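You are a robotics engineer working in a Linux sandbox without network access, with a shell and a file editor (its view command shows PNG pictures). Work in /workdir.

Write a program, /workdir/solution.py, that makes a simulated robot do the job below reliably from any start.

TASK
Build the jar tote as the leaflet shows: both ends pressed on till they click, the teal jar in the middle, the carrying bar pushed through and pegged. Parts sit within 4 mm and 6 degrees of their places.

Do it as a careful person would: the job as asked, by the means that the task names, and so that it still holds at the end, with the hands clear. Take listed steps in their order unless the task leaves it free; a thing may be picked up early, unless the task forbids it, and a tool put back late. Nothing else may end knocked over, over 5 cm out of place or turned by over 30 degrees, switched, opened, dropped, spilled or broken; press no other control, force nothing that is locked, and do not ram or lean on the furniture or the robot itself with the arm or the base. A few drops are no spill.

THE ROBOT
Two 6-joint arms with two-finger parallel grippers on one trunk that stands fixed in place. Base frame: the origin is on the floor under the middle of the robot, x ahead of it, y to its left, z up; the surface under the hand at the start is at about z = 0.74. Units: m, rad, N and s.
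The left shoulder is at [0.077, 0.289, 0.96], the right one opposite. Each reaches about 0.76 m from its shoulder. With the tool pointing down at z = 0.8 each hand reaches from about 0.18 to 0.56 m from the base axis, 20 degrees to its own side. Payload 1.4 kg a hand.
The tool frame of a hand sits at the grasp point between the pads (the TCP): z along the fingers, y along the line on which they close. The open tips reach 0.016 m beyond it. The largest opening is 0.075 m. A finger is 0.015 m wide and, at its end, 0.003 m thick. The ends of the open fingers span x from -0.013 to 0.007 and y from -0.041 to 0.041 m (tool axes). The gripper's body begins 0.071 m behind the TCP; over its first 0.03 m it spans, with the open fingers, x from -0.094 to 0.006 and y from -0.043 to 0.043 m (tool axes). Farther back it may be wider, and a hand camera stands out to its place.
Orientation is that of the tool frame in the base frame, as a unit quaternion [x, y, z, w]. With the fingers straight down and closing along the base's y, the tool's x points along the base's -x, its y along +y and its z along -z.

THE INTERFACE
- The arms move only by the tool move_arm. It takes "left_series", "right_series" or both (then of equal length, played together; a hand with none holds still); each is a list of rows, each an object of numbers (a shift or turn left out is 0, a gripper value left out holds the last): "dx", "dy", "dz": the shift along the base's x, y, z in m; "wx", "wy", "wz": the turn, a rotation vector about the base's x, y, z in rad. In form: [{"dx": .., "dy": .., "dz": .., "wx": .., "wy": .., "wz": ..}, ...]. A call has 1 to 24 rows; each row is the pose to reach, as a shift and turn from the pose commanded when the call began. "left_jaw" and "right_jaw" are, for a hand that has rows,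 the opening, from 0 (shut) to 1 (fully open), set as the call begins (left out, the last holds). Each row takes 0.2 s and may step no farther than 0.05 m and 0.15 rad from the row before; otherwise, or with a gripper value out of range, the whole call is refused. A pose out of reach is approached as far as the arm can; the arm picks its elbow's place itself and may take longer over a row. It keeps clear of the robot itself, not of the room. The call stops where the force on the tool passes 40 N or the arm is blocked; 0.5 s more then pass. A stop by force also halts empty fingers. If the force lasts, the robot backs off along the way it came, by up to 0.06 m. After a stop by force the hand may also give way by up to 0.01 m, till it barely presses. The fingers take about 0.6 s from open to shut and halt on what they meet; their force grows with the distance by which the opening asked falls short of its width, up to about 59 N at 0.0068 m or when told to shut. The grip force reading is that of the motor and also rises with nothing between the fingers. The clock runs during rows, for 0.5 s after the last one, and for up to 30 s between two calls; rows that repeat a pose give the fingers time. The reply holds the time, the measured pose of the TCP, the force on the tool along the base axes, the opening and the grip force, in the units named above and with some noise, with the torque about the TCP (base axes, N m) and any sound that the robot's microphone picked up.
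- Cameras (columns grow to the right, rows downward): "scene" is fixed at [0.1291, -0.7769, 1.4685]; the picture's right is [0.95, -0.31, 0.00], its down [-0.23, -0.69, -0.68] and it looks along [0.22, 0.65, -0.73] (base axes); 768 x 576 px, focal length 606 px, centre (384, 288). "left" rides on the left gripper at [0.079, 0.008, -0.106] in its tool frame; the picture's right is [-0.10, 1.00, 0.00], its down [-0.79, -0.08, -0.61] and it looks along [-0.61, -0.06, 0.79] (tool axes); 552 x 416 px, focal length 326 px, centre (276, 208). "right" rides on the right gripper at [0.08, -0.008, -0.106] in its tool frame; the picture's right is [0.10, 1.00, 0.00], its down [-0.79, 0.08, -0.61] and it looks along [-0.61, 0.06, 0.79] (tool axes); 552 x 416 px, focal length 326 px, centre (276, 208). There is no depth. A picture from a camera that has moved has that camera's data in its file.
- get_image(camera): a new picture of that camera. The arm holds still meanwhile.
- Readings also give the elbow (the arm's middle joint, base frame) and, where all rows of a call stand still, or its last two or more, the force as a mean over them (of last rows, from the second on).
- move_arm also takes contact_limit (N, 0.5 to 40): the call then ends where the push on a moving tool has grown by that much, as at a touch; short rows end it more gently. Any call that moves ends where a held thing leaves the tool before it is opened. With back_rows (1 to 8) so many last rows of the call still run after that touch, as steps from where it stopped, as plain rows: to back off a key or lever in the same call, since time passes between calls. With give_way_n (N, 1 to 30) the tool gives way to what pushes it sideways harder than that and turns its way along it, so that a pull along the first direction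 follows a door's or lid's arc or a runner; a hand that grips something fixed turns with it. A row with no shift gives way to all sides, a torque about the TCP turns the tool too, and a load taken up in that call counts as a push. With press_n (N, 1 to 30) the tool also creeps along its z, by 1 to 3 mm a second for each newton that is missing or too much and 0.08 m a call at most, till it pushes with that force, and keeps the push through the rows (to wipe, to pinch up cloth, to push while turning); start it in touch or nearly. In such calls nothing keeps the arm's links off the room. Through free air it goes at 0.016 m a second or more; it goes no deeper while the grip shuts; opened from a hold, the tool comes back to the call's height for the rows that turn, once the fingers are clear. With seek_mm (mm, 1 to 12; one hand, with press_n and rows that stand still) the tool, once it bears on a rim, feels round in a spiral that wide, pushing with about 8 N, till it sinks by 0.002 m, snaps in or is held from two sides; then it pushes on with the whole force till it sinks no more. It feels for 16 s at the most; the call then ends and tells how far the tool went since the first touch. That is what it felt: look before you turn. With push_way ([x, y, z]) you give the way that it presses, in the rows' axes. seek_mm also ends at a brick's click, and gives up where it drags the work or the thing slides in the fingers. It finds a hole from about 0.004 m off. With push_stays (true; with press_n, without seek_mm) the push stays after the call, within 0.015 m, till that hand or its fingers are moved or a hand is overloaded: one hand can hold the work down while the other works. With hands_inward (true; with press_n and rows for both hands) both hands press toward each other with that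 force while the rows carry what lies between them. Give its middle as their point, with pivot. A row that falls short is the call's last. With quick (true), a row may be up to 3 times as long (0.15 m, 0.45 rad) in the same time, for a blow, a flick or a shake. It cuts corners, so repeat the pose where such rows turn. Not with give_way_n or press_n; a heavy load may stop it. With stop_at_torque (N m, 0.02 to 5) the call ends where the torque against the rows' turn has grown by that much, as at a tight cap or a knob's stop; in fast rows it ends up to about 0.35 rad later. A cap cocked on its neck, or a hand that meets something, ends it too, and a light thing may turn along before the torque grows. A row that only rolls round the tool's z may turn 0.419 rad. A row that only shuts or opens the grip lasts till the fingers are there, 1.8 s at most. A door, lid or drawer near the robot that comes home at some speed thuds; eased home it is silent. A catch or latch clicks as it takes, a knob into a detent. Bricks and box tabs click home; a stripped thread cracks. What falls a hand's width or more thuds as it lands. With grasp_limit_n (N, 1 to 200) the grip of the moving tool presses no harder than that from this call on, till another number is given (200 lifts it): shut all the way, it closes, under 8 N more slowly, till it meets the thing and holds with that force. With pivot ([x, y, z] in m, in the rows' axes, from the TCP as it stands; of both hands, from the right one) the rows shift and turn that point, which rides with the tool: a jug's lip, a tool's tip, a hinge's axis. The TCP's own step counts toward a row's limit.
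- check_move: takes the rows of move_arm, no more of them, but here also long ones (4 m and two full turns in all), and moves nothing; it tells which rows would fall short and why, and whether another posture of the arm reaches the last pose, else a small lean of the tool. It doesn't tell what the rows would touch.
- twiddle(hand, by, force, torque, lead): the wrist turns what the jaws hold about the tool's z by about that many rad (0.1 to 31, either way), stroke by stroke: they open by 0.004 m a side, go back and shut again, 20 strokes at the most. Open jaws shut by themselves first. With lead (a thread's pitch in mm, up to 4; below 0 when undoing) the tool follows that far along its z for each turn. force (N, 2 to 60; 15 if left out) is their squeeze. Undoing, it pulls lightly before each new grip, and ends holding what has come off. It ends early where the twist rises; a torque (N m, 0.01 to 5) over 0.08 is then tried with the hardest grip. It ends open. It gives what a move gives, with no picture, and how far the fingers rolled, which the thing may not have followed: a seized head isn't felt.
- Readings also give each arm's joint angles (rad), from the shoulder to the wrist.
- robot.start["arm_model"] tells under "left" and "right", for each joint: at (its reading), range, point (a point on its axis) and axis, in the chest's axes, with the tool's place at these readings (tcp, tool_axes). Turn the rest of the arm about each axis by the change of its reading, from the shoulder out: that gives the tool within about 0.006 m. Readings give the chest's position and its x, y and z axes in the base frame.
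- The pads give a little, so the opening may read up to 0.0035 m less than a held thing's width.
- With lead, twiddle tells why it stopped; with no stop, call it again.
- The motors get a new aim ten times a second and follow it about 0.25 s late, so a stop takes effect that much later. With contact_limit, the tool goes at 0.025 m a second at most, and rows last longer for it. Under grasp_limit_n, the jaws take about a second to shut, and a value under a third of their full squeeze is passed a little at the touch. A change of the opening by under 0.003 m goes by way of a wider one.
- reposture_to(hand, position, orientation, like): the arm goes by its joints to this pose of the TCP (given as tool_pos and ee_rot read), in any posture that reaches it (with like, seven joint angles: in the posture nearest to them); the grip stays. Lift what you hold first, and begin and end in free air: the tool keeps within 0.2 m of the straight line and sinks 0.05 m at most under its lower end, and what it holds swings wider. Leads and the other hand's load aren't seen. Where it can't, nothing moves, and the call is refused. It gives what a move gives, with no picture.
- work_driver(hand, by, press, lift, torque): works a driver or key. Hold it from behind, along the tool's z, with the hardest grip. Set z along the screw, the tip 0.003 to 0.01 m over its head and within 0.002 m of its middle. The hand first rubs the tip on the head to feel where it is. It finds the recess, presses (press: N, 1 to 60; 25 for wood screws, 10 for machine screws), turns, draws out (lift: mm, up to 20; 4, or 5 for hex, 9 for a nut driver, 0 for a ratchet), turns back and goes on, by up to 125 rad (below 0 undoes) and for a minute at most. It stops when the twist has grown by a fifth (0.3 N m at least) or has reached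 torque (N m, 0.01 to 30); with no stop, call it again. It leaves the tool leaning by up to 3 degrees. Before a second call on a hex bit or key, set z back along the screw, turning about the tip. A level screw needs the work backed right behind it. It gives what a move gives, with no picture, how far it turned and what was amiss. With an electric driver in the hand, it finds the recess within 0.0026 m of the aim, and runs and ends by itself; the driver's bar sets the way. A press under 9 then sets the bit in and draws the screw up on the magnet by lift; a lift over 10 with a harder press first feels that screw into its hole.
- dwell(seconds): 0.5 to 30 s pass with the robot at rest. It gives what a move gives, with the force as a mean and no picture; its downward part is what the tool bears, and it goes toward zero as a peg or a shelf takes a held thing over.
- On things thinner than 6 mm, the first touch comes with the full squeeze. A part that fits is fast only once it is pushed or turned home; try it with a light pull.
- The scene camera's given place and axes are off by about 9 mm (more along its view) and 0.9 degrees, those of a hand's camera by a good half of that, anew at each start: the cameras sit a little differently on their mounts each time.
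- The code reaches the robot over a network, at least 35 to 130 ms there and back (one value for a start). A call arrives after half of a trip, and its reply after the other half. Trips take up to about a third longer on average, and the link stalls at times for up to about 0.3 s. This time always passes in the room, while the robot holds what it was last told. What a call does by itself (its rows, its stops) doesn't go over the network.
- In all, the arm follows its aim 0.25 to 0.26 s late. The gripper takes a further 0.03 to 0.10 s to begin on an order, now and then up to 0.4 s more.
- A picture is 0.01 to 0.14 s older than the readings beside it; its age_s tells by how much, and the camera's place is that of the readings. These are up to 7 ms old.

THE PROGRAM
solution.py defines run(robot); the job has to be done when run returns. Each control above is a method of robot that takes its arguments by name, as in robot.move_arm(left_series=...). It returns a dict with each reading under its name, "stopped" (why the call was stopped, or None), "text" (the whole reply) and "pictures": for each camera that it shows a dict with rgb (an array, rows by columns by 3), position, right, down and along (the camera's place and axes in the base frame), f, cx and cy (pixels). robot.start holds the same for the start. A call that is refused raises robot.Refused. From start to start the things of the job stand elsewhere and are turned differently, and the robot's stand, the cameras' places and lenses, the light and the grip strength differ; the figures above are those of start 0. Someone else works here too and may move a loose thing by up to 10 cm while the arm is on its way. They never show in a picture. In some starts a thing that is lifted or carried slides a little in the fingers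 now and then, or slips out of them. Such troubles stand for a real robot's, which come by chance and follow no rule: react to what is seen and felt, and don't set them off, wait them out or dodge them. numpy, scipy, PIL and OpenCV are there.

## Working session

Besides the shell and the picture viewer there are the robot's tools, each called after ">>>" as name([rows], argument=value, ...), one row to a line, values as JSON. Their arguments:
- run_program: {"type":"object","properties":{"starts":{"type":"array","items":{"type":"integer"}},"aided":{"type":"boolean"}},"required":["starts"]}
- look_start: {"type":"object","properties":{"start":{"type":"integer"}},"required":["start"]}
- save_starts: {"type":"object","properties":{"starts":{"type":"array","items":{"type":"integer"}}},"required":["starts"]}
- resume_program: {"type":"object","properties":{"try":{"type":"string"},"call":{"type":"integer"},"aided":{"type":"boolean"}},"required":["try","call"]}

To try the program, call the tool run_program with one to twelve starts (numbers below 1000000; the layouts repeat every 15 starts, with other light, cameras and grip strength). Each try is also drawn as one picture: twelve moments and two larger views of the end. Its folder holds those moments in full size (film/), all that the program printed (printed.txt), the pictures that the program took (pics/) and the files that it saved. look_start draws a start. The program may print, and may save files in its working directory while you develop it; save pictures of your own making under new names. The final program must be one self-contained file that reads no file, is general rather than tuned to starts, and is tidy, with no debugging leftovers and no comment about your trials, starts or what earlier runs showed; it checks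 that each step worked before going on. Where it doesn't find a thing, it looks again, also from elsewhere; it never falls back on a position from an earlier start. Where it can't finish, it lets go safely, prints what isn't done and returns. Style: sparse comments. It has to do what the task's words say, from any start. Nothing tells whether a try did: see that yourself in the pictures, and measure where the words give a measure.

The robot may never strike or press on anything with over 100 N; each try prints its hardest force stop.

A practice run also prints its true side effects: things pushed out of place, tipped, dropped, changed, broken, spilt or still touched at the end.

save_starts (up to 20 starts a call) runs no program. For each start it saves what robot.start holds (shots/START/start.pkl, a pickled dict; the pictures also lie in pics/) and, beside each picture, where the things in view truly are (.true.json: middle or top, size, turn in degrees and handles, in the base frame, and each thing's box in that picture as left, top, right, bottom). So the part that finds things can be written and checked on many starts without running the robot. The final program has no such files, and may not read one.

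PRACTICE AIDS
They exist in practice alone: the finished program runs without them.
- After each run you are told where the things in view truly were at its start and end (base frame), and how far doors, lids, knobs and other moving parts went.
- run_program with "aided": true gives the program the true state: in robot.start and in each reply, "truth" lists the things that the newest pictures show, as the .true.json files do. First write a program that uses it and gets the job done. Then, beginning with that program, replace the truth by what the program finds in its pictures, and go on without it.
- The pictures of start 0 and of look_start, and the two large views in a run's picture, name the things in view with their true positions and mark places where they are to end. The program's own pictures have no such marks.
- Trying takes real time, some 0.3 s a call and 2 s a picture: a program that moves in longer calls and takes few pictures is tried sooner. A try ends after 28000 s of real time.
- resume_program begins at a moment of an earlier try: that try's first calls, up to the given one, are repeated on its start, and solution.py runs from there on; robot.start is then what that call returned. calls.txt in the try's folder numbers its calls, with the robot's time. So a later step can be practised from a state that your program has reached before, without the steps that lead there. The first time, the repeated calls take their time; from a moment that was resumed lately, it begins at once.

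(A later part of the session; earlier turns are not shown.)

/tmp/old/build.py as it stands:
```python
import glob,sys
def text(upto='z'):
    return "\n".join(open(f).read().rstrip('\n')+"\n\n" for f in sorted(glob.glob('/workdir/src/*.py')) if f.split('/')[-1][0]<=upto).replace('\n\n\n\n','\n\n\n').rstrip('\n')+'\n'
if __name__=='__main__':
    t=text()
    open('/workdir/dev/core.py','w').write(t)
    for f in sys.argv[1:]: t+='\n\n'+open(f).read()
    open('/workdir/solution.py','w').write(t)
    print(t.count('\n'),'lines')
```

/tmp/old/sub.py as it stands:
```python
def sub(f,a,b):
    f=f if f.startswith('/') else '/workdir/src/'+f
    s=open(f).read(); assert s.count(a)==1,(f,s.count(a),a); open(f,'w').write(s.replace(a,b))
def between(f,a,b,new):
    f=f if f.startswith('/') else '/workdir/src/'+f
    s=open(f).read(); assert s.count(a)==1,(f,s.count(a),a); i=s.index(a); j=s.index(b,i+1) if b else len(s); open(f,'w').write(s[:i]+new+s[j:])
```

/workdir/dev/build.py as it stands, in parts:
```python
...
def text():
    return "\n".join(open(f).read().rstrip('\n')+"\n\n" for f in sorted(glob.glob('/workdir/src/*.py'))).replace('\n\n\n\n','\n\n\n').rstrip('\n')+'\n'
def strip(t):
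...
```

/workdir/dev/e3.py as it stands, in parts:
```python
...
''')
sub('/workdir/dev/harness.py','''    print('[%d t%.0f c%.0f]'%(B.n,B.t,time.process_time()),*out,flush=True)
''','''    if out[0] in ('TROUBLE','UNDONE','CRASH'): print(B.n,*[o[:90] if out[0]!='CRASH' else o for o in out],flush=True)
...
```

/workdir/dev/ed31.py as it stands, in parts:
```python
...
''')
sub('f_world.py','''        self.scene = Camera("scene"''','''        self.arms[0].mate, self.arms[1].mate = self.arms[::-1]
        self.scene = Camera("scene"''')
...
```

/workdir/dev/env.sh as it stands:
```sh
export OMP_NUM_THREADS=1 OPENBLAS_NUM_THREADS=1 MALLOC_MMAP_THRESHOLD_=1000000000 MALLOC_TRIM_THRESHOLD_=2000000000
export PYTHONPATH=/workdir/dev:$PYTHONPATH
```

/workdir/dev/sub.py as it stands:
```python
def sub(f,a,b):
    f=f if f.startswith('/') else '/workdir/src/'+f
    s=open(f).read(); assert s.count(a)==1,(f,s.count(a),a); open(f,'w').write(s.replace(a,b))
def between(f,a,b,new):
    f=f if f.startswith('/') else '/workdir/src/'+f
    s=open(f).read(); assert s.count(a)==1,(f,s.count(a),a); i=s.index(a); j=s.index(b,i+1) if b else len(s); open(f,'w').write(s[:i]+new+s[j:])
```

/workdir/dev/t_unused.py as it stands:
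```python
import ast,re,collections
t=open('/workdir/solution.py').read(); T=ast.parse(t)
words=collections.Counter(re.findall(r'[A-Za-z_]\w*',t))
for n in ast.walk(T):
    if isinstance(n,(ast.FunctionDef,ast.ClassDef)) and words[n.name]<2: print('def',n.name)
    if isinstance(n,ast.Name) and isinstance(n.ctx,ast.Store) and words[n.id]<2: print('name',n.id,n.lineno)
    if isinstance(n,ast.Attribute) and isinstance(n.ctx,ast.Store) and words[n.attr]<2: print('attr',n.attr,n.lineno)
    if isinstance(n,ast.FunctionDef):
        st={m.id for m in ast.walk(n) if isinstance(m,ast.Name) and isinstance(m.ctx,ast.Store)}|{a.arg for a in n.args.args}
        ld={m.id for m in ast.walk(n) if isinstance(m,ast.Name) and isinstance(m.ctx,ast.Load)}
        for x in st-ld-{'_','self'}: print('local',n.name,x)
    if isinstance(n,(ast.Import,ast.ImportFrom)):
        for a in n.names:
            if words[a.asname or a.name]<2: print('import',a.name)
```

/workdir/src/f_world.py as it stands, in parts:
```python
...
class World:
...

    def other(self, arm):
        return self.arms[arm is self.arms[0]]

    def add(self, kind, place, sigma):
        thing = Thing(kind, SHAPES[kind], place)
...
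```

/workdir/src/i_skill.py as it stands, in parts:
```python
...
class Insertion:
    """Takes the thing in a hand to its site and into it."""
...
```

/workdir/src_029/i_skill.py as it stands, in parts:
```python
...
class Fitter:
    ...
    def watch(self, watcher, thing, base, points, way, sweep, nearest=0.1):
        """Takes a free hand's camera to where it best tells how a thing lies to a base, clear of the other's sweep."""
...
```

```bash
cd /workdir; grep -n "TROUBLE\|plan " runs/057_start415/live.txt | cut -c1-140; awk -F'[][ ]' '$2>=372 && $2<=470' runs/057_start415/live.txt | grep -v "   near\|   wide\|watch" | cut -c1-170 | head -70
```

```text
17:[27 t55 c16] plan end 1 left [  0.   0. 146.] [ 0.87  0.   -0.5 ] tip 0
50:[58 t109 c20] plan end 0.312 left [  0.   0. 146.] [ 0.5   0.   -0.87] tip 0
76:[84 t154 c27] plan slat 0.4895 left [-45.   0.  14.] [ 0.17  0.   -0.98] tip 0
110:[116 t221 c33] plan slat 0.5047 right [-45.   0.  14.] [ 0.17  0.   -0.98] tip 0
141:[145 t278 c37] plan slat 1.969 right [-30.   0.  14.] [ 0.5   0.   -0.87] tip 0
175:[175 t330 c41] plan slat 2.967 right [-45.   0.  14.] [ 0.  0. -1.] tip -25
205:[204 t377 c45] plan jar 1.943 right [ 0.  0. 56.] [ 0.64  0.   -0.77] tip 0
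232:[232 t432 c49] plan teal jar 0.02778 right [ 0.  0. 56.] [ 0.17  0.   -0.98] tip 0
256:[255 t474 c54] plan jar 0.5376 right [ 0.  0. 56.] [ 0.  0. -1.] tip 0
282:[282 t528 c59] plan bar 1.882 right [30.  0.  2.] [ 0.  0. -1.] tip 0
293:[293 t548 c60] TROUBLE the right arm was stopped: stopped in row 1 (right hand): the held thing left the tool; the commanded pose is now
304:[309 t589 c69] plan bar 2.61 right [60.  0.  2.] [ 0.26  0.   -0.97] tip 0
417:[430 t772 c86] TROUBLE the bar's first end does not go in
456:[465 t824 c93] plan bar 2.002 right [75.  0.  2.] [ 0.26  0.   -0.97] tip 0
494:[506 t919 c103] plan peg 1.616 left [-3.06  0.   47.57] [ 0.77  0.   -0.64] tip 0
531:[545 t995 c110] plan peg 1.46 right [ 3.06  0.   47.57] [-0.77  0.   -0.64] tip 0
567:[586 t1081 c114] TROUBLE the peg does not sit well
570:[586 t1081 c115] plan peg 4.255 right [-3.06  0.   47.57] [ 0.77  0.   -0.64] tip 0
[372 t688 c78] look left flo+*0.98/0.6/84 end+*0.95/0.9/110 end+*0.95/0.5/46 bar+*0.59/0.5/21
[372 t688 c78]    seen [[0.2, -0.3, 0.8]] tilt [-0.  -0.1 -0.1] sd 0.53 [np.float64(-1.0), np.float64(0.1)] F [ 2.1 -1.4 -0.1]
[375 t691 c78] look left flo+*0.99/0.6/84 end+*0.96/0.9/109 end+*0.93/0.5/45 bar+*0.54/0.5/21
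[375 t691 c78]    seen [[1.2, 0.0, -0.5]] tilt [ 0.  -0.1 -0.1] sd 0.55 [np.float64(-1.0), np.float64(0.1)] F [ 2.  -0.7 -0.5]
[376 t693 c78]    in [[-6.0, -1.5, -2.5]] tilt [-0.1  1.2 -0.3] sd 0.64 [np.float64(-1.0), np.float64(0.1)] F [ 2.2 -1.6  0.2]
[377 t693 c79] look left flo+*0.94/0.6/87 end+*0.96/0.9/101 end+*0.96/0.5/45 bar+*0.76/0.5/17
[377 t693 c79]    seen [[-5.8, -1.7, -2.6]] tilt [-0.1  1.2 -0.2] sd 0.60 [np.float64(-1.3), np.float64(-0.1)] F [ 2.2 -1.6  0.2]
[379 t695 c79] look right flo?* end?* end?* bar+*0.97/0.7/133
[380 t695 c79] look left flo+*0.95/0.6/91 end+*0.97/0.9/108 end+*0.95/0.5/44 bar+*0.59/0.5/19
[384 t708 c81] look left flo+*0.94/0.9/142 end+*0.99/0.9/141 end?* bar+*0.85/0.8/50
[384 t708 c81]    view [[0.8, -0.8, 0.4]] tilt [-0.1 -0.1  0.1] sd 0.47 [np.float64(-0.4), np.float64(-0.1)] F [-1.9  1.5 -0.9]
[384 t708 c81]    high [[0.8, -0.8, 0.4]] tilt [-0.1 -0.1  0.1] sd 0.47 [np.float64(-0.4), np.float64(-0.1)] F [-1.9  1.5 -0.9]
[388 t713 c81] look left flo+*0.94/0.9/133 end+*0.99/0.9/139 end?* bar+*0.85/0.7/53
[388 t713 c81]    seen [[1.5, 0.9, -0.3]] tilt [ 0.1 -0.   0.4] sd 0.52 [np.float64(-0.3), np.float64(-0.1)] F [ 1.3 -0.6 -1.2]
[393 t719 c81] look left flo+*0.94/0.9/138 end+*1.00/0.9/140 end?* bar+*0.84/0.7/51
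[393 t719 c81]    seen [[0.6, 0.7, -0.9]] tilt [0.3 0.1 0.1] sd 0.55 [np.float64(-0.3), np.float64(-0.1)] F [ 4.1 -0.7 -0.5]
[396 t722 c82] look left flo+*0.95/0.9/140 end+*1.00/0.9/138 end?* bar+*0.87/0.7/49
[396 t722 c82]    seen [[0.2, 1.1, -0.9]] tilt [ 0.2 -0.  -0. ] sd 0.55 [np.float64(-0.3), np.float64(-0.1)] F [ 3.3 -1.2  0. ]
[399 t728 c82]    in [[-5.3, -0.2, -2.8]] tilt [-0.1  1.1 -0. ] sd 0.71 [np.float64(-0.3), np.float64(-0.1)] F [ 2.6 -1.5 -0.6]
[400 t728 c82] look left flo+*0.94/0.9/132 end+*1.00/0.9/121 end?* bar+*0.86/0.6/49
[400 t728 c82]    seen [[-5.6, 0.0, -2.9]] tilt [-0.1  1.1  0. ] sd 0.63 [np.float64(-0.3), np.float64(-0.0)] F [ 2.6 -1.5 -0.6]
[402 t730 c82] look right flo?* end?* end?* bar+*0.98/0.7/132
[403 t730 c83] look left flo+*0.95/0.9/137 end+*1.01/0.9/140 end?* bar+*0.80/0.8/49
[407 t741 c84] look left flo+*0.80/0.5/320 end+*0.97/0.9/157 end+*0.99/0.9/54 bar+*0.74/0.5/23
[407 t741 c84]    view [[1.0, 1.3, 0.4]] tilt [-0.  -0.1 -0.1] sd 0.48 [np.float64(-0.3), np.float64(0.4)] F [-3.4  1.4 -0.7]
[407 t741 c84]    high [[1.0, 1.3, 0.4]] tilt [-0.  -0.1 -0.1] sd 0.48 [np.float64(-0.3), np.float64(0.4)] F [-3.4  1.4 -0.7]
[409 t743 c84] look left flo+*0.81/0.5/323 end+*1.00/0.8/159 end+*0.98/0.9/54 bar+*0.65/0.5/21
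[409 t743 c84]    seen [[0.3, 0.3, -0.2]] tilt [ 0.1 -0.1  0.1] sd 0.48 [np.float64(-0.4), np.float64(0.4)] F [ 1.3 -0.8 -0.4]
[410 t746 c84]    in [[-6.8, -0.4, -0.9]] tilt [-0.2  0.8 -0.4] sd 0.56 [np.float64(-0.4), np.float64(0.4)] F [ 2.4 -3.6 -0.1]
[411 t746 c84] look left flo+*0.80/0.5/318 end+*1.00/0.9/150 end+*0.99/0.9/54 bar+*0.79/0.4/16
[411 t746 c84]    seen [[-6.9, -0.0, -1.0]] tilt [-0.1  0.8 -0.5] sd 0.55 [np.float64(-0.6), np.float64(0.3)] F [ 2.4 -3.6 -0.1]
[413 t748 c85] look right flo?* end?* end?* bar+*0.97/0.7/132
[414 t748 c85] look left flo+*0.80/0.5/319 end+*0.99/0.9/157 end+*0.99/0.9/53 bar+*0.76/0.5/21
[417 t755 c86] look left flo?* end+*0.97/1.0/95 end?* bar+*0.55/0.5/19
[417 t755 c86]    view [[-0.1, -0.9, 0.5]] tilt [-0.1 -0.1 -0.4] sd 0.44 [np.float64(-0.8), np.float64(0.3)] F [-1.7  1.5 -0.5]
[417 t755 c86]    high [[-0.1, -0.9, 0.5]] tilt [-0.1 -0.1 -0.4] sd 0.44 [np.float64(-0.8), np.float64(0.3)] F [-1.7  1.5 -0.5]
[425 t766 c86] look left flo?* end+*0.98/0.9/97 end?* bar+*0.63/0.5/21
[425 t766 c86]    seen [[-0.0, -0.2, -0.2]] tilt [ 0.1 -0.1  0. ] sd 0.43 [np.float64(-0.7), np.float64(0.3)] F [ 0.4  0.  -0.5]
[426 t768 c86]    in [[-6.7, -0.4, -2.0]] tilt [-0.   0.7 -0.3] sd 0.54 [np.float64(-0.7), np.float64(0.3)] F [ 1.6 -3.3  0. ]
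[427 t768 c86] look left flo?* end+*1.00/0.9/89 end?* bar?*
[427 t768 c86]    seen [[-5.2, -0.7, -1.9]] tilt [-0.   0.7 -0.2] sd 0.64 [np.float64(-1.8), np.float64(0.3)] F [ 1.6 -3.3  0. ]
[429 t770 c86] look right flo?* end?* end?* bar+*0.98/0.7/132
[430 t772 c86] TROUBLE the bar's first end does not go in
[430 t772 c86] == checkpoint 21
[430 t772 c86] holes 4 [-0. -0.  1.]
[434 t779 c86] look right flo?* end?* end?* bar+*0.98/0.7/132
[434 t779 c86]    hover [[0.3, 0.1, -1.0]] tilt [ 0.1 -0.  -0.2] sd 2.19 [np.float64(-1.8), np.float64(0.3)] F [-2.4  1.2 -0.9]
[436 t781 c86] look right flo?* end?* end?* bar+*0.98/0.7/132
[439 t787 c87] look left flo?* end+*1.01/0.9/117 end?* bar+*0.66/0.5/23
[439 t787 c87]    view [[-0.9, 1.3, -1.0]] tilt [ 0.5  0.1 -0.4] sd 0.63 [np.float64(-2.3), np.float64(0.3)] F [ 2.7 -0.8  0.9]
[442 t795 c89] look left flo+*0.85/0.8/150 end+*0.99/0.9/165 end?* bar-*0.55/0.1/30
[443 t795 c89] look right flo?* end?* end?* bar+*0.98/0.7/131
[443 t795 c89]    view [[-1.6, 2.8, -0.5]] tilt [ 0.5  0.  -0.4] sd 0.58 [np.float64(0.5), np.float64(0.3)] F [ 2.7 -0.8  0.9]
[443 t795 c89]    high [[-1.6, 2.8, -0.5]] tilt [ 0.5  0.  -0.4] sd 0.58 [np.float64(0.5), np.float64(0.3)] F [ 2.7 -0.8  0.9]
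[449 t803 c90] look left flo+*0.85/0.8/153 end+*0.99/0.9/167 end?* bar-*0.63/0.1/28
[450 t803 c90] look right flo?* end?* end?* bar+*0.98/0.7/132
[450 t803 c90]    seen [[-0.2, 1.4, -0.4]] tilt [ 0.1 -0.3 -0. ] sd 0.82 [np.float64(0.6), np.float64(0.3)] F [ 1.7 -0.7 -0.9]
[453 t807 c91] look left flo+*0.86/0.8/152 end+*1.00/0.9/170 end?* bar-*0.63/0.1/19
[454 t807 c91] look right flo?* end?* end?* bar+*0.98/0.7/132
[454 t807 c91]    seen [[0.9, -0.2, -0.3]] tilt [ 0.1 -0.3 -0.1] sd 0.90 [np.float64(0.8), np.float64(0.3)] F [ 2.5 -1.  -0.4]
[455 t811 c91]    in [[-1.8, 0.4, -3.8]] tilt [ 0.1  1.  -0. ] sd 0.96 [np.float64(0.8), np.float64(0.3)] F [ 0.6 -1.3 -1.1]
[456 t811 c91] look left flo+*0.81/0.8/151 end+*1.00/0.9/158 end?* bar+*0.87/0.1/33
[456 t811 c91]    seen [[-2.5, 0.8, 0.5]] tilt [ 0.  -0.4  0.1] sd 1.66 [np.float64(1.3), np.float64(0.3)] F [ 0.6 -1.3 -1.1]
[457 t814 c91]    in [[0.3, 0.3, -0.8]] tilt [-0.1  0.2 -0. ] sd 1.63 [np.float64(1.3), np.float64(0.3)] F [ 3.2 -0.2 -0.6]
[458 t814 c92] look left flo+*0.78/0.8/151 end+*0.98/0.9/136 end?* bar+*0.93/0.3/62
[458 t814 c92]    seen [[-0.2, 0.2, -0.0]] tilt [ 0.1 -0.  -0.1] sd 1.13 [np.float64(1.6), np.float64(0.3)] F [ 3.2 -0.2 -0.6]
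[459 t818 c92]    in [[-0.0, -0.0, -0.1]] tilt [ 0.2 -0.1 -0.2] sd 1.27 [np.float64(1.6), np.float64(0.3)] F [-3.4 -0.4 -1.7]
[460 t818 c92] look left flo+*0.85/0.8/153 end+*1.00/0.9/133 end?* bar+*0.95/0.3/73
[460 t818 c92]    seen [[-0.2, -0.4, 0.4]] tilt [ 0.1  0.  -0.2] sd 1.09 [np.float64(1.2), np.float64(0.3)] F [-3.4 -0.4 -1.7]
[464 t824 c93] look right flo?* end+*1.01/1.0/103 end?* bar+*0.91/0.7/118
```

```bash
cd /workdir/dev; . ./env.sh; cat > ed32.py <<'E'
from sub import *
import re,glob
sub('f_world.py','''    def other(self, arm):
        return self.arms[arm is self.arms[0]]

''','')
for f in glob.glob('/workdir/src/*.py'):
    s=open(f).read(); t=re.sub(r'(?:self\.world|world|self)\.other\((\w+)\)',r'\1.mate',s)
    if t!=s: open(f,'w').write(t)
E
python ed32.py; grep -n "\.other(\|\.mate" ../src/*.py | cut -c1-170; grep -n "\.other(" harness.py x_main.py; sed -n 80,120p harness.py; cat x_main.py; cat plan.json; cat build.py
```

```text
../src/e_arm.py:142:        self.parent = self.held = self.mate = None
../src/e_arm.py:256:        self.mate.hear(reply, False)
../src/f_world.py:49:        self.arms[0].mate, self.arms[1].mate = self.arms[::-1]
../src/f_world.py:324:        other = arm.mate
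../src/f_world.py:415:            self.park(arm.mate, ask=False)
../src/f_world.py:445:        arm, rng, count = watcher.mate, self.rng, 3000
../src/f_world.py:477:        self.watch(watcher, thing, floor, points, 0 * EZ, [watcher.mate.joints()], 0.17)
../src/g_find.py:145:        world.park(watcher.mate)
../src/g_find.py:229:        for arm in (first, first.mate):
../src/g_find.py:232:                world.park(arm.mate)
../src/h_grasp.py:197:    costs, other = np.full(len(poses), np.inf), arm.mate
../src/h_grasp.py:308:    taker, rng, count = giver.mate, world.rng, 1200
../src/i_skill.py:41:        if arm.mate.held is not thing:
../src/i_skill.py:42:            world.park(arm.mate)
../src/i_skill.py:117:        cost, *meeting = passing(world, arm, thing, hold, arm.opening, *onward(world, arm.mate, thing, sites))
../src/i_skill.py:130:        world, thing, taker = self.world, giver.held, giver.mate
../src/i_skill.py:145:        world.park(arm.mate)
../src/i_skill.py:212:        self.world.park(arm.mate)
../src/i_skill.py:279:                camera = world.watch(world.other(self.arm), self.thing, site.base, keys, way, sweep, spoilt=self.spoilt)
../src/i_skill.py:367:        for watcher in (arm, arm.mate):
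../src/j_job.py:61:            others, own = onward(world, arm.mate, thing, sites)
../src/j_job.py:174:            world.park(arm.mate)
def checkpoint(state,w,label=''):
    for a in w.arms: a.reply={k:v for k,v in a.reply.items() if k!='pictures'}
    with open('ck%d.pkl'%B.n,'wb') as f: P(f).dump((B,state))
    say('== checkpoint',label)
def mend(J):
    w=J.world; J.prepared=True
    if not hasattr(w,'green'): w.green=J.scout.green
    if not hasattr(J.scout,'area'): J.scout.area=WORK_AREA.copy()
    if not hasattr(J.scout,'mirages'): J.scout.mirages=[]
    for t in w.things:
        if not hasattr(t,'askew'): t.askew=False
        if not hasattr(t,'holes'): t.holes=0
        if not hasattr(t,'clearest'): t.clearest=1
    for a in w.arms:
        if not hasattr(a,'shunned'): a.shunned=[]
        if not hasattr(a,'adrift'): a.adrift=0
def load(run,n):
    J=pickle.load(open('/workdir/runs/%s/ck%d.pkl'%(run,n),'rb'))[1]; mend(J); return J
import sys; sys.path.insert(0,'/workdir/dev')
import harness
from harness import *
import resource,traceback,json
CFG=json.load(open('/workdir/dev/plan.json'))
def run(robot):
    bot,J=begin(robot); st=os.getcwd().split('start')[-1]; plan=CFG.get(st); harness.HOVER=True
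    if J is None:
        J=Job(bot); J.drop=plan; J.prepare(); w=J.world; say('lacking',J.scout.lacking(),w.wall,w.leaflet); checkpoint(J,w)
    w=J.world; troubles=0
    seated=lambda kind: sum(x.site is not None for x in w.all(kind))
    def drop(t):
        d=getattr(J,'drop',None)
        if d and t.kind==d[0] and seated(t.kind)>=d[1]: J.drop=None; return True
    harness.DROP=drop
    for n in range(STEPS):
        try:
            if J.advance(): break
        except Trouble as e:
            say('TROUBLE',e); J.setbacks+=1; troubles+=1
            if troubles>=LIMIT or J.setbacks>8: break
        except Exception: say('CRASH',traceback.format_exc()); break
        checkpoint(J,w,n)
        if plan and plan[2] and seated(plan[0])>plan[1]: break
    for arm in w.arms:
        try: J.withdraw(arm)
        except Trouble as e: say('TROUBLE',e)
    say('UNDONE',J.undone(),'troubles',troubles,'MB',resource.getrusage(0).ru_maxrss//1000)
LIMIT=12; STEPS=70
{}
"build.py: dev core; build.py final: self-contained solution.py without the dev-only statements"
import glob,sys,ast
def text():
    return "\n".join(open(f).read().rstrip('\n')+"\n\n" for f in sorted(glob.glob('/workdir/src/*.py'))).replace('\n\n\n\n','\n\n\n').rstrip('\n')+'\n'
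def strip(t):
    lines=t.split('\n'); kill=set()
    for n in ast.walk(ast.parse(t)):
        dev=isinstance(n,ast.Expr) and isinstance(n.value,ast.Call) and ast.unparse(n.value.func) in ('trace','self.tell')
        dev|=isinstance(n,ast.Assign) and ast.unparse(n.targets[0])=='thing.score'
        if dev: kill|=set(range(n.lineno-1,n.end_lineno))
        if isinstance(n,ast.FunctionDef) and n.name in ('trace','tell'): kill|=set(range(n.lineno-1,n.end_lineno+(2 if n.name=='trace' else 1)))
    out='\n'.join(l.rstrip() for i,l in enumerate(lines) if i not in kill); ast.parse(out); return out
if __name__=='__main__':
    t=text()
    open('/workdir/dev/core.py','w').write(t)
    if sys.argv[1:]:
        t=strip(t)+'\n\n'+open('/workdir/dev/footer.py').read(); open('/workdir/solution.py','w').write(t)
    else: open('/workdir/solution.py','w').write(open('/workdir/dev/x_main.py').read())
    print(t.count('\n'),'lines')
```

```bash
cd /workdir/dev; . ./env.sh; python - <<'E'
from sub import *
sub('i_skill.py','world.watch(world.other(self.arm),','world.watch(self.arm.mate,')
sub('/workdir/dev/harness.py',"    w=J.world; J.prepared=True\n","    w=J.world; J.prepared=True; w.arms[0].mate,w.arms[1].mate=w.arms[::-1]\n")
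E
python build.py; echo /workdir/runs/057_start407/ck117.pkl > resume.txt; cat footer.py
```

```text
2793 lines
def run(robot):
    job = Job(robot)
    job.work()
    undone = job.undone()
    print("Not done: " + ", ".join(undone) if undone else "The tote is built.")
```

>>> resume_program(try="057_start407", call=117, aided=true)

```text
start 407: the program ran to its end; ended at 1230 s after 481 calls; force stops 0; side effects: none; picture: runs/058_start407/film.png
truly, at the start (base frame, m): tote floor middle [0.411, -0.065, 0.751], turned -98.0 degrees; turned peg middle [0.264, -0.322, 0.766], turned 137.0 degrees; turned peg middle [0.299, -0.486, 0.766], turned 41.0 degrees; side slat middle [0.526, -0.049, 0.754], turned -81.0 degrees; side slat middle [0.597, -0.046, 0.754], turned -86.0 degrees; side slat middle [0.279, 0.177, 0.754], turned -92.0 degrees; side slat middle [0.421, 0.22, 0.754], turned -83.0 degrees; painted jar middle [0.506, -0.341, 0.77], turned 32.0 degrees; painted jar middle [0.321, -0.298, 0.77], turned 6.0 degrees; painted jar middle [0.421, -0.304, 0.77], turned -2.0 degrees; carrying bar middle [0.464, -0.24, 0.748], turned 0.0 degrees; tote end middle [0.53, 0.246, 0.833], turned -72.0 degrees; tote end middle [0.552, 0.179, 0.833], turned -72.0 degrees; peg block middle [0.345, -0.405, 0.754], turned -90.0 degrees; slotted stand middle [0.541, 0.213, 0.758], turned -72.0 degrees
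truly, at the end (base frame, m): tote floor middle [0.411, -0.065, 0.751], turned -98.0 degrees; turned peg middle [0.427, 0.065, 0.91], turned 112.0 degrees; turned peg middle [0.395, -0.195, 0.91], turned 106.0 degrees; side slat middle [0.454, -0.071, 0.808], turned -98.0 degrees; side slat middle [0.368, -0.06, 0.808], turned -98.0 degrees; side slat middle [0.454, -0.071, 0.78], turned -98.0 degrees; side slat middle [0.368, -0.06, 0.78], turned -98.0 degrees; painted jar middle [0.403, -0.132, 0.782], turned 13.0 degrees; painted jar middle [0.412, -0.065, 0.782], turned 34.0 degrees; painted jar middle [0.42, 0.002, 0.782], turned 108.0 degrees; carrying bar middle [0.411, -0.065, 0.897], turned -97.0 degrees; tote end middle [0.426, 0.049, 0.838], turned 82.0 degrees; tote end middle [0.396, -0.179, 0.838], turned -97.0 degrees; peg block middle [0.345, -0.405, 0.754], turned -90.0 degrees; small pink t-shirt middle [0.422, -0.606, 0.766]; slotted stand middle [0.541, 0.213, 0.758], turned -72.0 degrees
354 TROUBLE the jar is not where it was
508 TROUBLE something is in the peg's way
598 UNDONE [] troubles 2 MB 144
```

```bash
cd /workdir; head -34 runs/058_start407/live.txt | cut -c1-160; echo ...; grep -B14 -A14 "TROUBLE the jar" runs/058_start407/live.txt | cut -c1-190; echo ...; grep -B10 "TROUBLE something" runs/058_start407/live.txt | cut -c1-190
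```

```text
[117 t272 c1] holes 4 [ 0. -0.  1.]
[121 t286 c2] look left flo+*0.95/0.5/265 sla+0.94/0.9/219 sla+0.94/0.9/155 sla+0.94/0.9/33 sla+0.95/0.7/90 end+*0.97/0.9/130
[121 t286 c2]    hover [[6.1, 1.8, -9.8], [6.1, 1.8, -9.3]] tilt [ 0.7 -2.3  0. ] sd 0.25  F [ 0.1  0.8 -0.6]
[123 t288 c2] look left flo+*0.96/0.5/297 sla+0.95/0.9/220 sla+0.94/0.8/156 sla+0.81/0.8/31 sla+0.96/0.6/93 end+*0.97/0.9/128
[123 t288 c2]    high [[4.0, 1.7, -4.9], [4.0, 1.7, -4.7]] tilt [ 0.3 -1.4 -0.1] sd 0.22  F [-0.9  0.2 -0.9]
[124 t290 c2]    near [[2.8, 1.0, -3.8], [2.9, 1.0, -3.5]] tilt [ 0.4 -0.7 -0.1] sd 0.52  F [-3.4  0.4  1. ]
[126 t293 c2]    near [[1.3, 2.4, -1.3], [1.2, 2.4, -0.8]] tilt [ 0.6 -0.3  0.2] sd 0.68  F [-0.1  0.5  0.8]
[128 t297 c2]    near [[0.6, 1.8, -0.3], [0.7, 1.8, -0.1]] tilt [ 0.3 -0.2 -0.1] sd 0.77  F [ 0.3 -0.6  1.2]
[130 t300 c2]    near [[0.1, 1.4, 1.1], [0.1, 1.4, 1.1]] tilt [ 0.  -0.  -0.1] sd 0.89  F [ 2.3 -0.3 -0.7]
[131 t300 c2] look left flo+*0.97/0.5/298 sla+0.95/0.9/220 sla+0.92/0.8/160 sla+0.76/0.5/29 sla+0.96/0.6/95 end+*0.97/0.9/128
[131 t300 c2]    seen [[1.2, 2.3, 0.1], [1.2, 2.3, 0.2]] tilt [ 0.2 -0.2 -0. ] sd 0.21  F [ 2.3 -0.3 -0.7]
[133 t304 c2]    near [[-0.2, 2.9, -1.2], [0.0, 2.9, -0.8]] tilt [ 0.5 -0.  -0.3] sd 0.68  F [-0.2 -0.4  0. ]
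[135 t307 c2]    near [[0.7, 1.5, -0.8], [0.7, 1.5, -0.5]] tilt [ 0.5 -0.2 -0. ] sd 0.84  F [ 1.   1.1 -0.3]
[136 t307 c2] look left flo+*0.97/0.5/298 sla+0.96/0.9/224 sla+0.93/0.8/160 sla+0.74/0.5/28 sla+0.93/0.6/95 end+*0.95/0.8/128
[136 t307 c2]    seen [[1.2, 2.1, -1.4], [1.3, 2.1, -1.1]] tilt [ 0.5 -0.3 -0.1] sd 0.20  F [ 1.   1.1 -0.3]
[137 t309 c2]    in [[-0.8, 3.5, 5.2], [-0.7, 3.5, 5.6]] tilt [ 0.5  0.2 -0.1] sd 0.41  F [2.5 1.3 4.5]
[138 t311 c2]    press 4 [[-4.5, 3.8, 9.7], [-4.5, 3.8, 9.9]] tilt [0.3 1.1 0. ] sd 0.63  F [-2.4  2.1  8.7]
[139 t312 c3]    press 8 [[-4.2, 4.1, 8.9], [-3.9, 4.1, 9.0]] tilt [ 0.2  1.  -0.3] sd 0.72  F [-1.5  1.4 11.4]
[140 t313 c3]    press 12 [[-3.1, 4.1, 8.3], [-2.8, 4.1, 8.5]] tilt [ 0.3  0.7 -0.3] sd 0.75  F [-1.7  0.9 14.4]
[141 t314 c3]    press 16 [[-2.6, 3.8, 7.9], [-2.3, 3.8, 8.0]] tilt [ 0.1  0.6 -0.4] sd 0.72  F [-1.6  1.9 20.8]
[143 t318 c3]    wide end 0.68 130 -> 0.81 116 [-1.5  5.1  9.7 -2.4 -1.3 -0.1]
[143 t318 c3] look left flo+*0.94/0.5/293 sla+0.97/0.9/216 sla+0.95/0.9/161 sla+0.91/0.8/29 sla+0.97/0.6/93 end+*0.81/0.9/116
[144 t318 c3] look left flo+*0.97/0.5/260 sla+0.97/0.9/217 sla+0.94/0.9/161 sla+0.89/0.8/29 sla+0.96/0.6/93 end+*0.83/0.9/116
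[144 t318 c4] watch 86 [0.14 0.15 0.17 0.18]
[148 t330 c4]    wide end 0.60 296 -> 0.97 323 [-3.3  3.8 -8.5 -0.1  0.8  0.9]
[148 t330 c4] look right flo+*0.97/0.6/385 sla+0.87/0.6/82 end+*0.97/1.0/323
[148 t330 c4]    view [[6.1, 4.5, -2.1], [6.0, 4.5, -1.5]] tilt [ 0.8 -2.   0.2] sd 0.25  F [-0.7  0.4 -2.1]
[148 t330 c4]    high [[6.1, 4.5, -2.1], [6.0, 4.5, -1.5]] tilt [ 0.8 -2.   0.2] sd 0.25  F [-0.7  0.4 -2.1]
[149 t333 c4]    near [[1.2, 4.8, -1.4], [1.0, 4.8, -0.9]] tilt [ 0.6 -0.5  0.2] sd 0.71  F [-1.2  0.   0.1]
[151 t336 c5]    near [[-0.9, 1.6, 0.3], [-0.7, 1.6, 0.4]] tilt [ 0.2  0.2 -0.2] sd 0.82  F [ 0.1 -1.4 -0.3]
[153 t339 c5]    near [[-0.5, 0.2, 3.1], [-0.5, 0.2, 3.2]] tilt [ 0.1  0.1 -0.1] sd 0.91  F [ 0.2 -0.1  0.1]
[154 t339 c5] look right flo+*0.98/0.6/377 sla+0.81/0.6/83 end+*0.98/1.0/312
[154 t339 c5]    seen [[-0.2, 2.2, 0.9], [-0.1, 2.2, 1.2]] tilt [ 0.4 -0.1 -0.2] sd 0.22  F [ 0.2 -0.1  0.1]
[156 t343 c5]    near [[0.4, 3.1, -1.0], [0.4, 3.1, -0.7]] tilt [ 0.4 -0.1  0. ] sd 0.63  F [ 0.6 -0.1 -0.5]
...
[341 t702 c37]    near [[-1.8, 1.7, -4.1]] tilt [ 0.2  0.3 -0.5] sd 0.54  F [ 1.2  1.  -0.7]
[343 t705 c37]    near [[-0.6, 0.7, -1.6]] tilt [ 0.3  0.2 -0.3] sd 0.71  F [-1.8  0.1 -0.4]
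[344 t705 c37] look right flo+*0.80/0.6/1023 tea+*0.94/0.8/128
[344 t705 c37]    seen [[-0.8, 0.9, -1.6]] tilt [ 0.4  0.2 -0.4] sd 0.20  F [-1.8  0.1 -0.4]
[345 t708 c37]    in [[-0.9, -0.2, 1.2]] tilt [ 0.   0.1 -0.4] sd 0.50  F [ 0.5 -0.5  2.1]
[346 t708 c38] look right flo+*0.83/0.7/999 tea+*0.94/0.7/113
[346 t708 c38]    seen [[-0.8, -0.1, 1.3]] tilt [ 0.1  0.1 -0.5] sd 0.20  F [ 0.5 -0.5  2.1]
[350 t714 c38] look right flo+*0.78/0.6/963 bar+0.87/0.7/18 tea+*0.93/0.7/145
[350 t714 c38] left [-0.7 -0.2  0.   0.  -0.  -0. ] 0 True
[350 t714 c38] == checkpoint 12
[350 t714 c38] holes 4 [ 0. -0.  1.]
[350 t714 c39] plan jar 0.4641 right [ 0.  0. 56.] [ 0.  0. -1.] tip 0
[353 t723 c39] look right bar+0.97/0.8/225 jar-*0.00/0.0/155
[353 t723 c39] confirm [-0.48  0.54  0.43]
[354 t724 c39] TROUBLE the jar is not where it was
[354 t724 c39] == checkpoint 13
[354 t724 c39] lost jar [ 0.51 -0.34  0.77]
[356 t729 c39] look right flo+0.92/0.8/781 bar+*1.04/0.9/27 sta+0.88/0.8/76
[358 t733 c40] look right flo+0.92/0.7/612 bar+*0.98/0.7/18 sta+0.83/0.8/88
[360 t737 c42] look right flo+0.96/0.7/443 bar+*0.99/0.9/154
[361 t737 c43] look scene flo+0.90/0.7/421 bar+*1.03/0.6/96 sta+0.90/0.9/149 blo+0.90/0.8/54 peg+0.92/0.5/15 peg+1.01/0.4/17
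[361 t737 c43] found jar [ 0.58 -0.4   0.77] [-0. -0.  1.] 1.03 0.98 44 merit 0.11 0
[361 t737 c44] watch 323 [0.54 0.54 0.6  0.6 ]
[364 t747 c44] look right flo+*0.85/0.8/288 bar+0.90/0.8/158 jar+*0.86/0.9/121
[364 t747 c44] verified jar 1 0 0.4021 [ 0.58 -0.4   0.77] [-0. -0.  1.]
[364 t747 c44] holes 4 [ 0. -0.  1.]
[364 t747 c44] plan jar 3.208 right [ 0.  0. 56.] [-0.17  0.   -0.98] tip 0
[367 t754 c45] look right bar+0.90/0.7/33 jar+*0.91/0.9/147
[367 t754 c45] confirm [-1.26  0.3   1.36]
...
[498 t1006 c66] == checkpoint 22
[498 t1006 c66] holes 4 [0. 0. 1.]
[501 t1014 c67] look left flo+0.95/1.0/214 bar+*0.94/0.6/42 peg+*0.93/0.7/79
[501 t1014 c67]    hover [[-0.3, -3.0, 2.5]] tilt [ 0.9  0.6 -0.1] sd 0.51  F [-0.1 -1.   1.4]
[503 t1017 c67] look left flo+0.95/1.0/215 bar+*0.95/0.6/49 peg+*0.94/0.7/80
[503 t1017 c67] watch 187 [0.45 0.46 0.46 0.47]
[506 t1025 c68] look right flo+0.90/0.6/774 bar+*0.93/0.9/183 peg+*1.00/0.7/28
[506 t1025 c68]    view [[-1.4, -4.3, 6.1]] tilt [-0.4 -0.1  0.2] sd 0.26  F [ 3.5 -0.4  0.9]
[506 t1025 c68]    high [[-1.4, -4.3, 6.1]] tilt [-0.4 -0.1  0.2] sd 0.26  F [ 3.5 -0.4  0.9]
[507 t1028 c68]    near [[-0.8, -3.3, 7.4]] tilt [-0.4  0.3 -0.1] sd 0.53  F [ 3.5 -1.7  0.9]
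[508 t1030 c68] TROUBLE something is in the peg's way
```

```bash
cd /workdir/dev; . ./env.sh; python - <<'E'
from sub import *
sub('/workdir/dev/x_main.py',"    harness.DROP=drop\n","""    harness.DROP=drop
    if plan and len(plan)>3:
        J.drop=None; _press=Insertion.press
        Insertion.press=lambda s: _press(s) and False
""")
E
echo '{"407":["end",1,1],"401":["end",1,1,1],"402":["end",1,1,1],"403":["end",1,1,1]}' > plan.json; python build.py; echo /workdir/runs/057_start407/ck64.pkl > resume.txt
```

```text
2793 lines
```

>>> resume_program(try="057_start407", call=64, aided=true)

```text
start 407: the program ran to its end; ended at 247 s after 50 calls; force stops 0; side effects: none; picture: runs/059_start407/film.png
truly, at the start (base frame, m): tote floor middle [0.411, -0.065, 0.751], turned -98.0 degrees; turned peg middle [0.264, -0.322, 0.766], turned 137.0 degrees; turned peg middle [0.299, -0.486, 0.766], turned 41.0 degrees; side slat middle [0.526, -0.049, 0.754], turned -81.0 degrees; side slat middle [0.597, -0.046, 0.754], turned -86.0 degrees; side slat middle [0.279, 0.177, 0.754], turned -92.0 degrees; side slat middle [0.421, 0.22, 0.754], turned -83.0 degrees; painted jar middle [0.506, -0.341, 0.77], turned 32.0 degrees; painted jar middle [0.321, -0.298, 0.77], turned 6.0 degrees; painted jar middle [0.421, -0.304, 0.77], turned -2.0 degrees; carrying bar middle [0.464, -0.24, 0.748], turned 0.0 degrees; tote end middle [0.53, 0.246, 0.833], turned -72.0 degrees; tote end middle [0.552, 0.179, 0.833], turned -72.0 degrees; peg block middle [0.345, -0.405, 0.754], turned -90.0 degrees; slotted stand middle [0.541, 0.213, 0.758], turned -72.0 degrees
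truly, at the end (base frame, m): tote floor middle [0.412, -0.065, 0.751], turned -97.0 degrees; turned peg middle [0.299, -0.486, 0.766], turned 41.0 degrees; side slat middle [0.526, -0.049, 0.754], turned -81.0 degrees; side slat middle [0.597, -0.046, 0.754], turned -86.0 degrees; side slat middle [0.279, 0.177, 0.754], turned -92.0 degrees; side slat middle [0.426, 0.221, 0.754], turned -85.0 degrees; painted jar middle [0.506, -0.341, 0.77], turned 32.0 degrees; painted jar middle [0.321, -0.298, 0.77], turned 6.0 degrees; painted jar middle [0.421, -0.304, 0.77], turned -2.0 degrees; carrying bar middle [0.464, -0.24, 0.748], turned 0.0 degrees; tote end middle [0.426, 0.049, 0.838], turned 83.0 degrees; tote end middle [0.398, -0.179, 0.838], turned -97.0 degrees; peg block middle [0.345, -0.405, 0.754], turned -90.0 degrees; small pink t-shirt middle [0.422, -0.606, 0.766]; slotted stand middle [0.541, 0.213, 0.758], turned -72.0 degrees
67 TROUBLE the right arm was stopped: stopped in row 1 (left hand): the held thing left the tool; the
114 UNDONE ['lower slat', 'lower slat', 'upper slat', 'upper slat', 'jar', 'teal jar', 'jar', "bar's  troubles 1 MB 147
```

>>> run_program(starts=[401,402,403], aided=true)

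```text
start 401: the program ran to its end; ended at 213 s after 101 calls; force stops 0; side effects: none; picture: runs/060_start401/film.png
truly, at the start (base frame, m): tote floor middle [0.401, 0.033, 0.751], turned -97.0 degrees; turned peg middle [0.248, -0.145, 0.766], turned 28.0 degrees; turned peg middle [0.233, -0.411, 0.766], turned 166.0 degrees; side slat middle [0.414, -0.141, 0.754], turned 0.0 degrees; side slat middle [0.562, 0.055, 0.754], turned -79.0 degrees; side slat middle [0.382, 0.306, 0.754], turned 111.0 degrees; side slat middle [0.253, 0.121, 0.754], turned -85.0 degrees; painted jar middle [0.44, -0.263, 0.77], turned -113.0 degrees; painted jar middle [0.249, -0.286, 0.77], turned 173.0 degrees; painted jar middle [0.347, -0.263, 0.77], turned -135.0 degrees; carrying bar middle [0.4, -0.195, 0.748], turned 0.0 degrees; tote end middle [0.518, 0.308, 0.833], turned -84.0 degrees; tote end middle [0.525, 0.238, 0.833], turned -84.0 degrees; slotted stand middle [0.521, 0.273, 0.758], turned -84.0 degrees; peg block middle [0.295, -0.355, 0.754], turned -90.0 degrees; leaflet middle [0.713, -0.032, 0.873], turned -91.0 degrees
truly, at the end (base frame, m): tote floor middle [0.396, 0.035, 0.751], turned -97.0 degrees; turned peg middle [0.248, -0.145, 0.766], turned 28.0 degrees; turned peg middle [0.233, -0.411, 0.766], turned 166.0 degrees; side slat middle [0.414, -0.141, 0.754], turned 0.0 degrees; side slat middle [0.562, 0.055, 0.754], turned -79.0 degrees; side slat middle [0.382, 0.306, 0.754], turned 111.0 degrees; side slat middle [0.253, 0.121, 0.754], turned -85.0 degrees; painted jar middle [0.44, -0.263, 0.77], turned -113.0 degrees; painted jar middle [0.249, -0.286, 0.77], turned 173.0 degrees; painted jar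 middle [0.347, -0.263, 0.77], turned -135.0 degrees; carrying bar middle [0.4, -0.195, 0.748], turned 0.0 degrees; tote end middle [0.41, 0.149, 0.838], turned -97.0 degrees; tote end middle [0.381, -0.079, 0.838], turned -97.0 degrees; peg block middle [0.295, -0.355, 0.754], turned -90.0 degrees; small pink t-shirt middle [0.372, -0.556, 0.766]; slotted stand middle [0.521, 0.273, 0.758], turned -84.0 degrees
101 UNDONE ['lower slat', 'lower slat', 'upper slat', 'upper slat', 'jar', 'teal jar', 'jar', "bar's  troubles 0 MB 158

start 402: the program ran to its end; ended at 153 s after 82 calls; force stops 0; side effects: none; picture: runs/060_start402/film.png
truly, at the start (base frame, m): tote floor middle [0.319, 0.024, 0.751], turned -113.0 degrees; turned peg middle [0.283, -0.411, 0.766], turned 26.0 degrees; turned peg middle [0.278, -0.313, 0.766], turned -93.0 degrees; side slat middle [0.476, 0.023, 0.754], turned -79.0 degrees; side slat middle [0.586, 0.013, 0.754], turned -89.0 degrees; side slat middle [0.27, 0.322, 0.754], turned 87.0 degrees; side slat middle [0.456, 0.37, 0.754], turned -180.0 degrees; painted jar middle [0.49, -0.283, 0.77], turned -35.0 degrees; painted jar middle [0.283, -0.261, 0.77], turned -168.0 degrees; painted jar middle [0.374, -0.267, 0.77], turned -22.0 degrees; carrying bar middle [0.376, -0.147, 0.748], turned -2.0 degrees; tote end middle [0.411, 0.289, 0.833], turned -88.0 degrees; tote end middle [0.414, 0.219, 0.833], turned -88.0 degrees; slotted stand middle [0.413, 0.254, 0.758], turned -88.0 degrees; peg block middle [0.295, -0.355, 0.754], turned -90.0 degrees
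truly, at the end (base frame, m): tote floor middle [0.32, 0.025, 0.751], turned -113.0 degrees; turned peg middle [0.283, -0.411, 0.766], turned 26.0 degrees; side slat middle [0.476, 0.023, 0.754], turned -79.0 degrees; side slat middle [0.586, 0.013, 0.754], turned -89.0 degrees; side slat middle [0.27, 0.322, 0.754], turned 87.0 degrees; side slat middle [0.456, 0.37, 0.754], turned -180.0 degrees; painted jar middle [0.49, -0.283, 0.77], turned -35.0 degrees; painted jar middle [0.374, -0.267, 0.77], turned -22.0 degrees; carrying bar middle [0.376, -0.147, 0.748], turned -2.0 degrees; tote end middle [0.364, 0.131, 0.838], turned -113.0 degrees; tote end middle [0.275, -0.081, 0.838], turned -113.0 degrees; slotted stand middle [0.413, 0.254, 0.758], turned -88.0 degrees; peg block middle [0.295, -0.355, 0.754], turned -90.0 degrees; small pink t-shirt middle [0.372, -0.556, 0.766]
82 UNDONE ['lower slat', 'lower slat', 'upper slat', 'upper slat', 'jar', 'teal jar', 'jar', "bar's  troubles 0 MB 157

start 403: the program ran to its end; ended at 201 s after 101 calls; force stops 0; side effects: none; picture: runs/060_start403/film.png
truly, at the start (base frame, m): tote floor middle [0.414, -0.052, 0.751], turned -96.0 degrees; turned peg middle [0.318, -0.104, 0.766], turned 61.0 degrees; turned peg middle [0.269, -0.244, 0.766], turned -54.0 degrees; side slat middle [0.512, -0.026, 0.754], turned 93.0 degrees; side slat middle [0.594, 0.042, 0.754], turned -80.0 degrees; side slat middle [0.311, 0.169, 0.754], turned 93.0 degrees; side slat middle [0.367, 0.233, 0.754], turned -85.0 degrees; painted jar middle [0.524, -0.309, 0.77], turned 27.0 degrees; painted jar middle [0.32, -0.307, 0.77], turned 12.0 degrees; painted jar middle [0.417, -0.315, 0.77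], turned 2.0 degrees; carrying bar middle [0.461, -0.239, 0.748], turned -4.0 degrees; tote end middle [0.48, 0.252, 0.833], turned -96.0 degrees; tote end middle [0.473, 0.182, 0.833], turned -96.0 degrees; peg block middle [0.345, -0.405, 0.754], turned -90.0 degrees; slotted stand middle [0.477, 0.217, 0.758], turned -96.0 degrees
truly, at the end (base frame, m): tote floor middle [0.407, -0.048, 0.751], turned -96.0 degrees; turned peg middle [0.318, -0.104, 0.766], turned 61.0 degrees; side slat middle [0.512, -0.026, 0.754], turned 93.0 degrees; side slat middle [0.594, 0.042, 0.754], turned -80.0 degrees; side slat middle [0.311, 0.169, 0.754], turned 93.0 degrees; side slat middle [0.367, 0.233, 0.754], turned -85.0 degrees; painted jar middle [0.524, -0.309, 0.77], turned 27.0 degrees; painted jar middle [0.417, -0.315, 0.77], turned 2.0 degrees; carrying bar middle [0.461, -0.239, 0.748], turned -4.0 degrees; tote end middle [0.419, 0.067, 0.838], turned -95.0 degrees; tote end middle [0.396, -0.162, 0.838], turned -95.0 degrees; peg block middle [0.345, -0.405, 0.754], turned -90.0 degrees; slotted stand middle [0.476, 0.214, 0.758], turned -96.0 degrees; small pink t-shirt middle [0.422, -0.606, 0.766]
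101 UNDONE ['lower slat', 'lower slat', 'upper slat', 'upper slat', 'jar', 'teal jar', 'jar', "bar's  troubles 0 MB 158
```

```bash
cd /workdir/dev; . ./env.sh; echo '{}' > plan.json; python build.py final; cd ..; python dev/t_unused.py; awk 'length>130' solution.py; grep -n "trace\|\.tell(\|open(\|pickle\|truth\|\.score" solution.py; python -c "import ast;ast.parse(open('solution.py').read())"; cp solution.py final_061.py; cp -r src src_061; diff final_053.py solution.py | grep -c '^[<>]'
```

```text
2767 lines
704:        if np.trace(squares @ scope) > 2 ** 2:
1264:        return np.sqrt(np.trace(across @ self.belief.spread(thing, camera) @ across.T))
99
```

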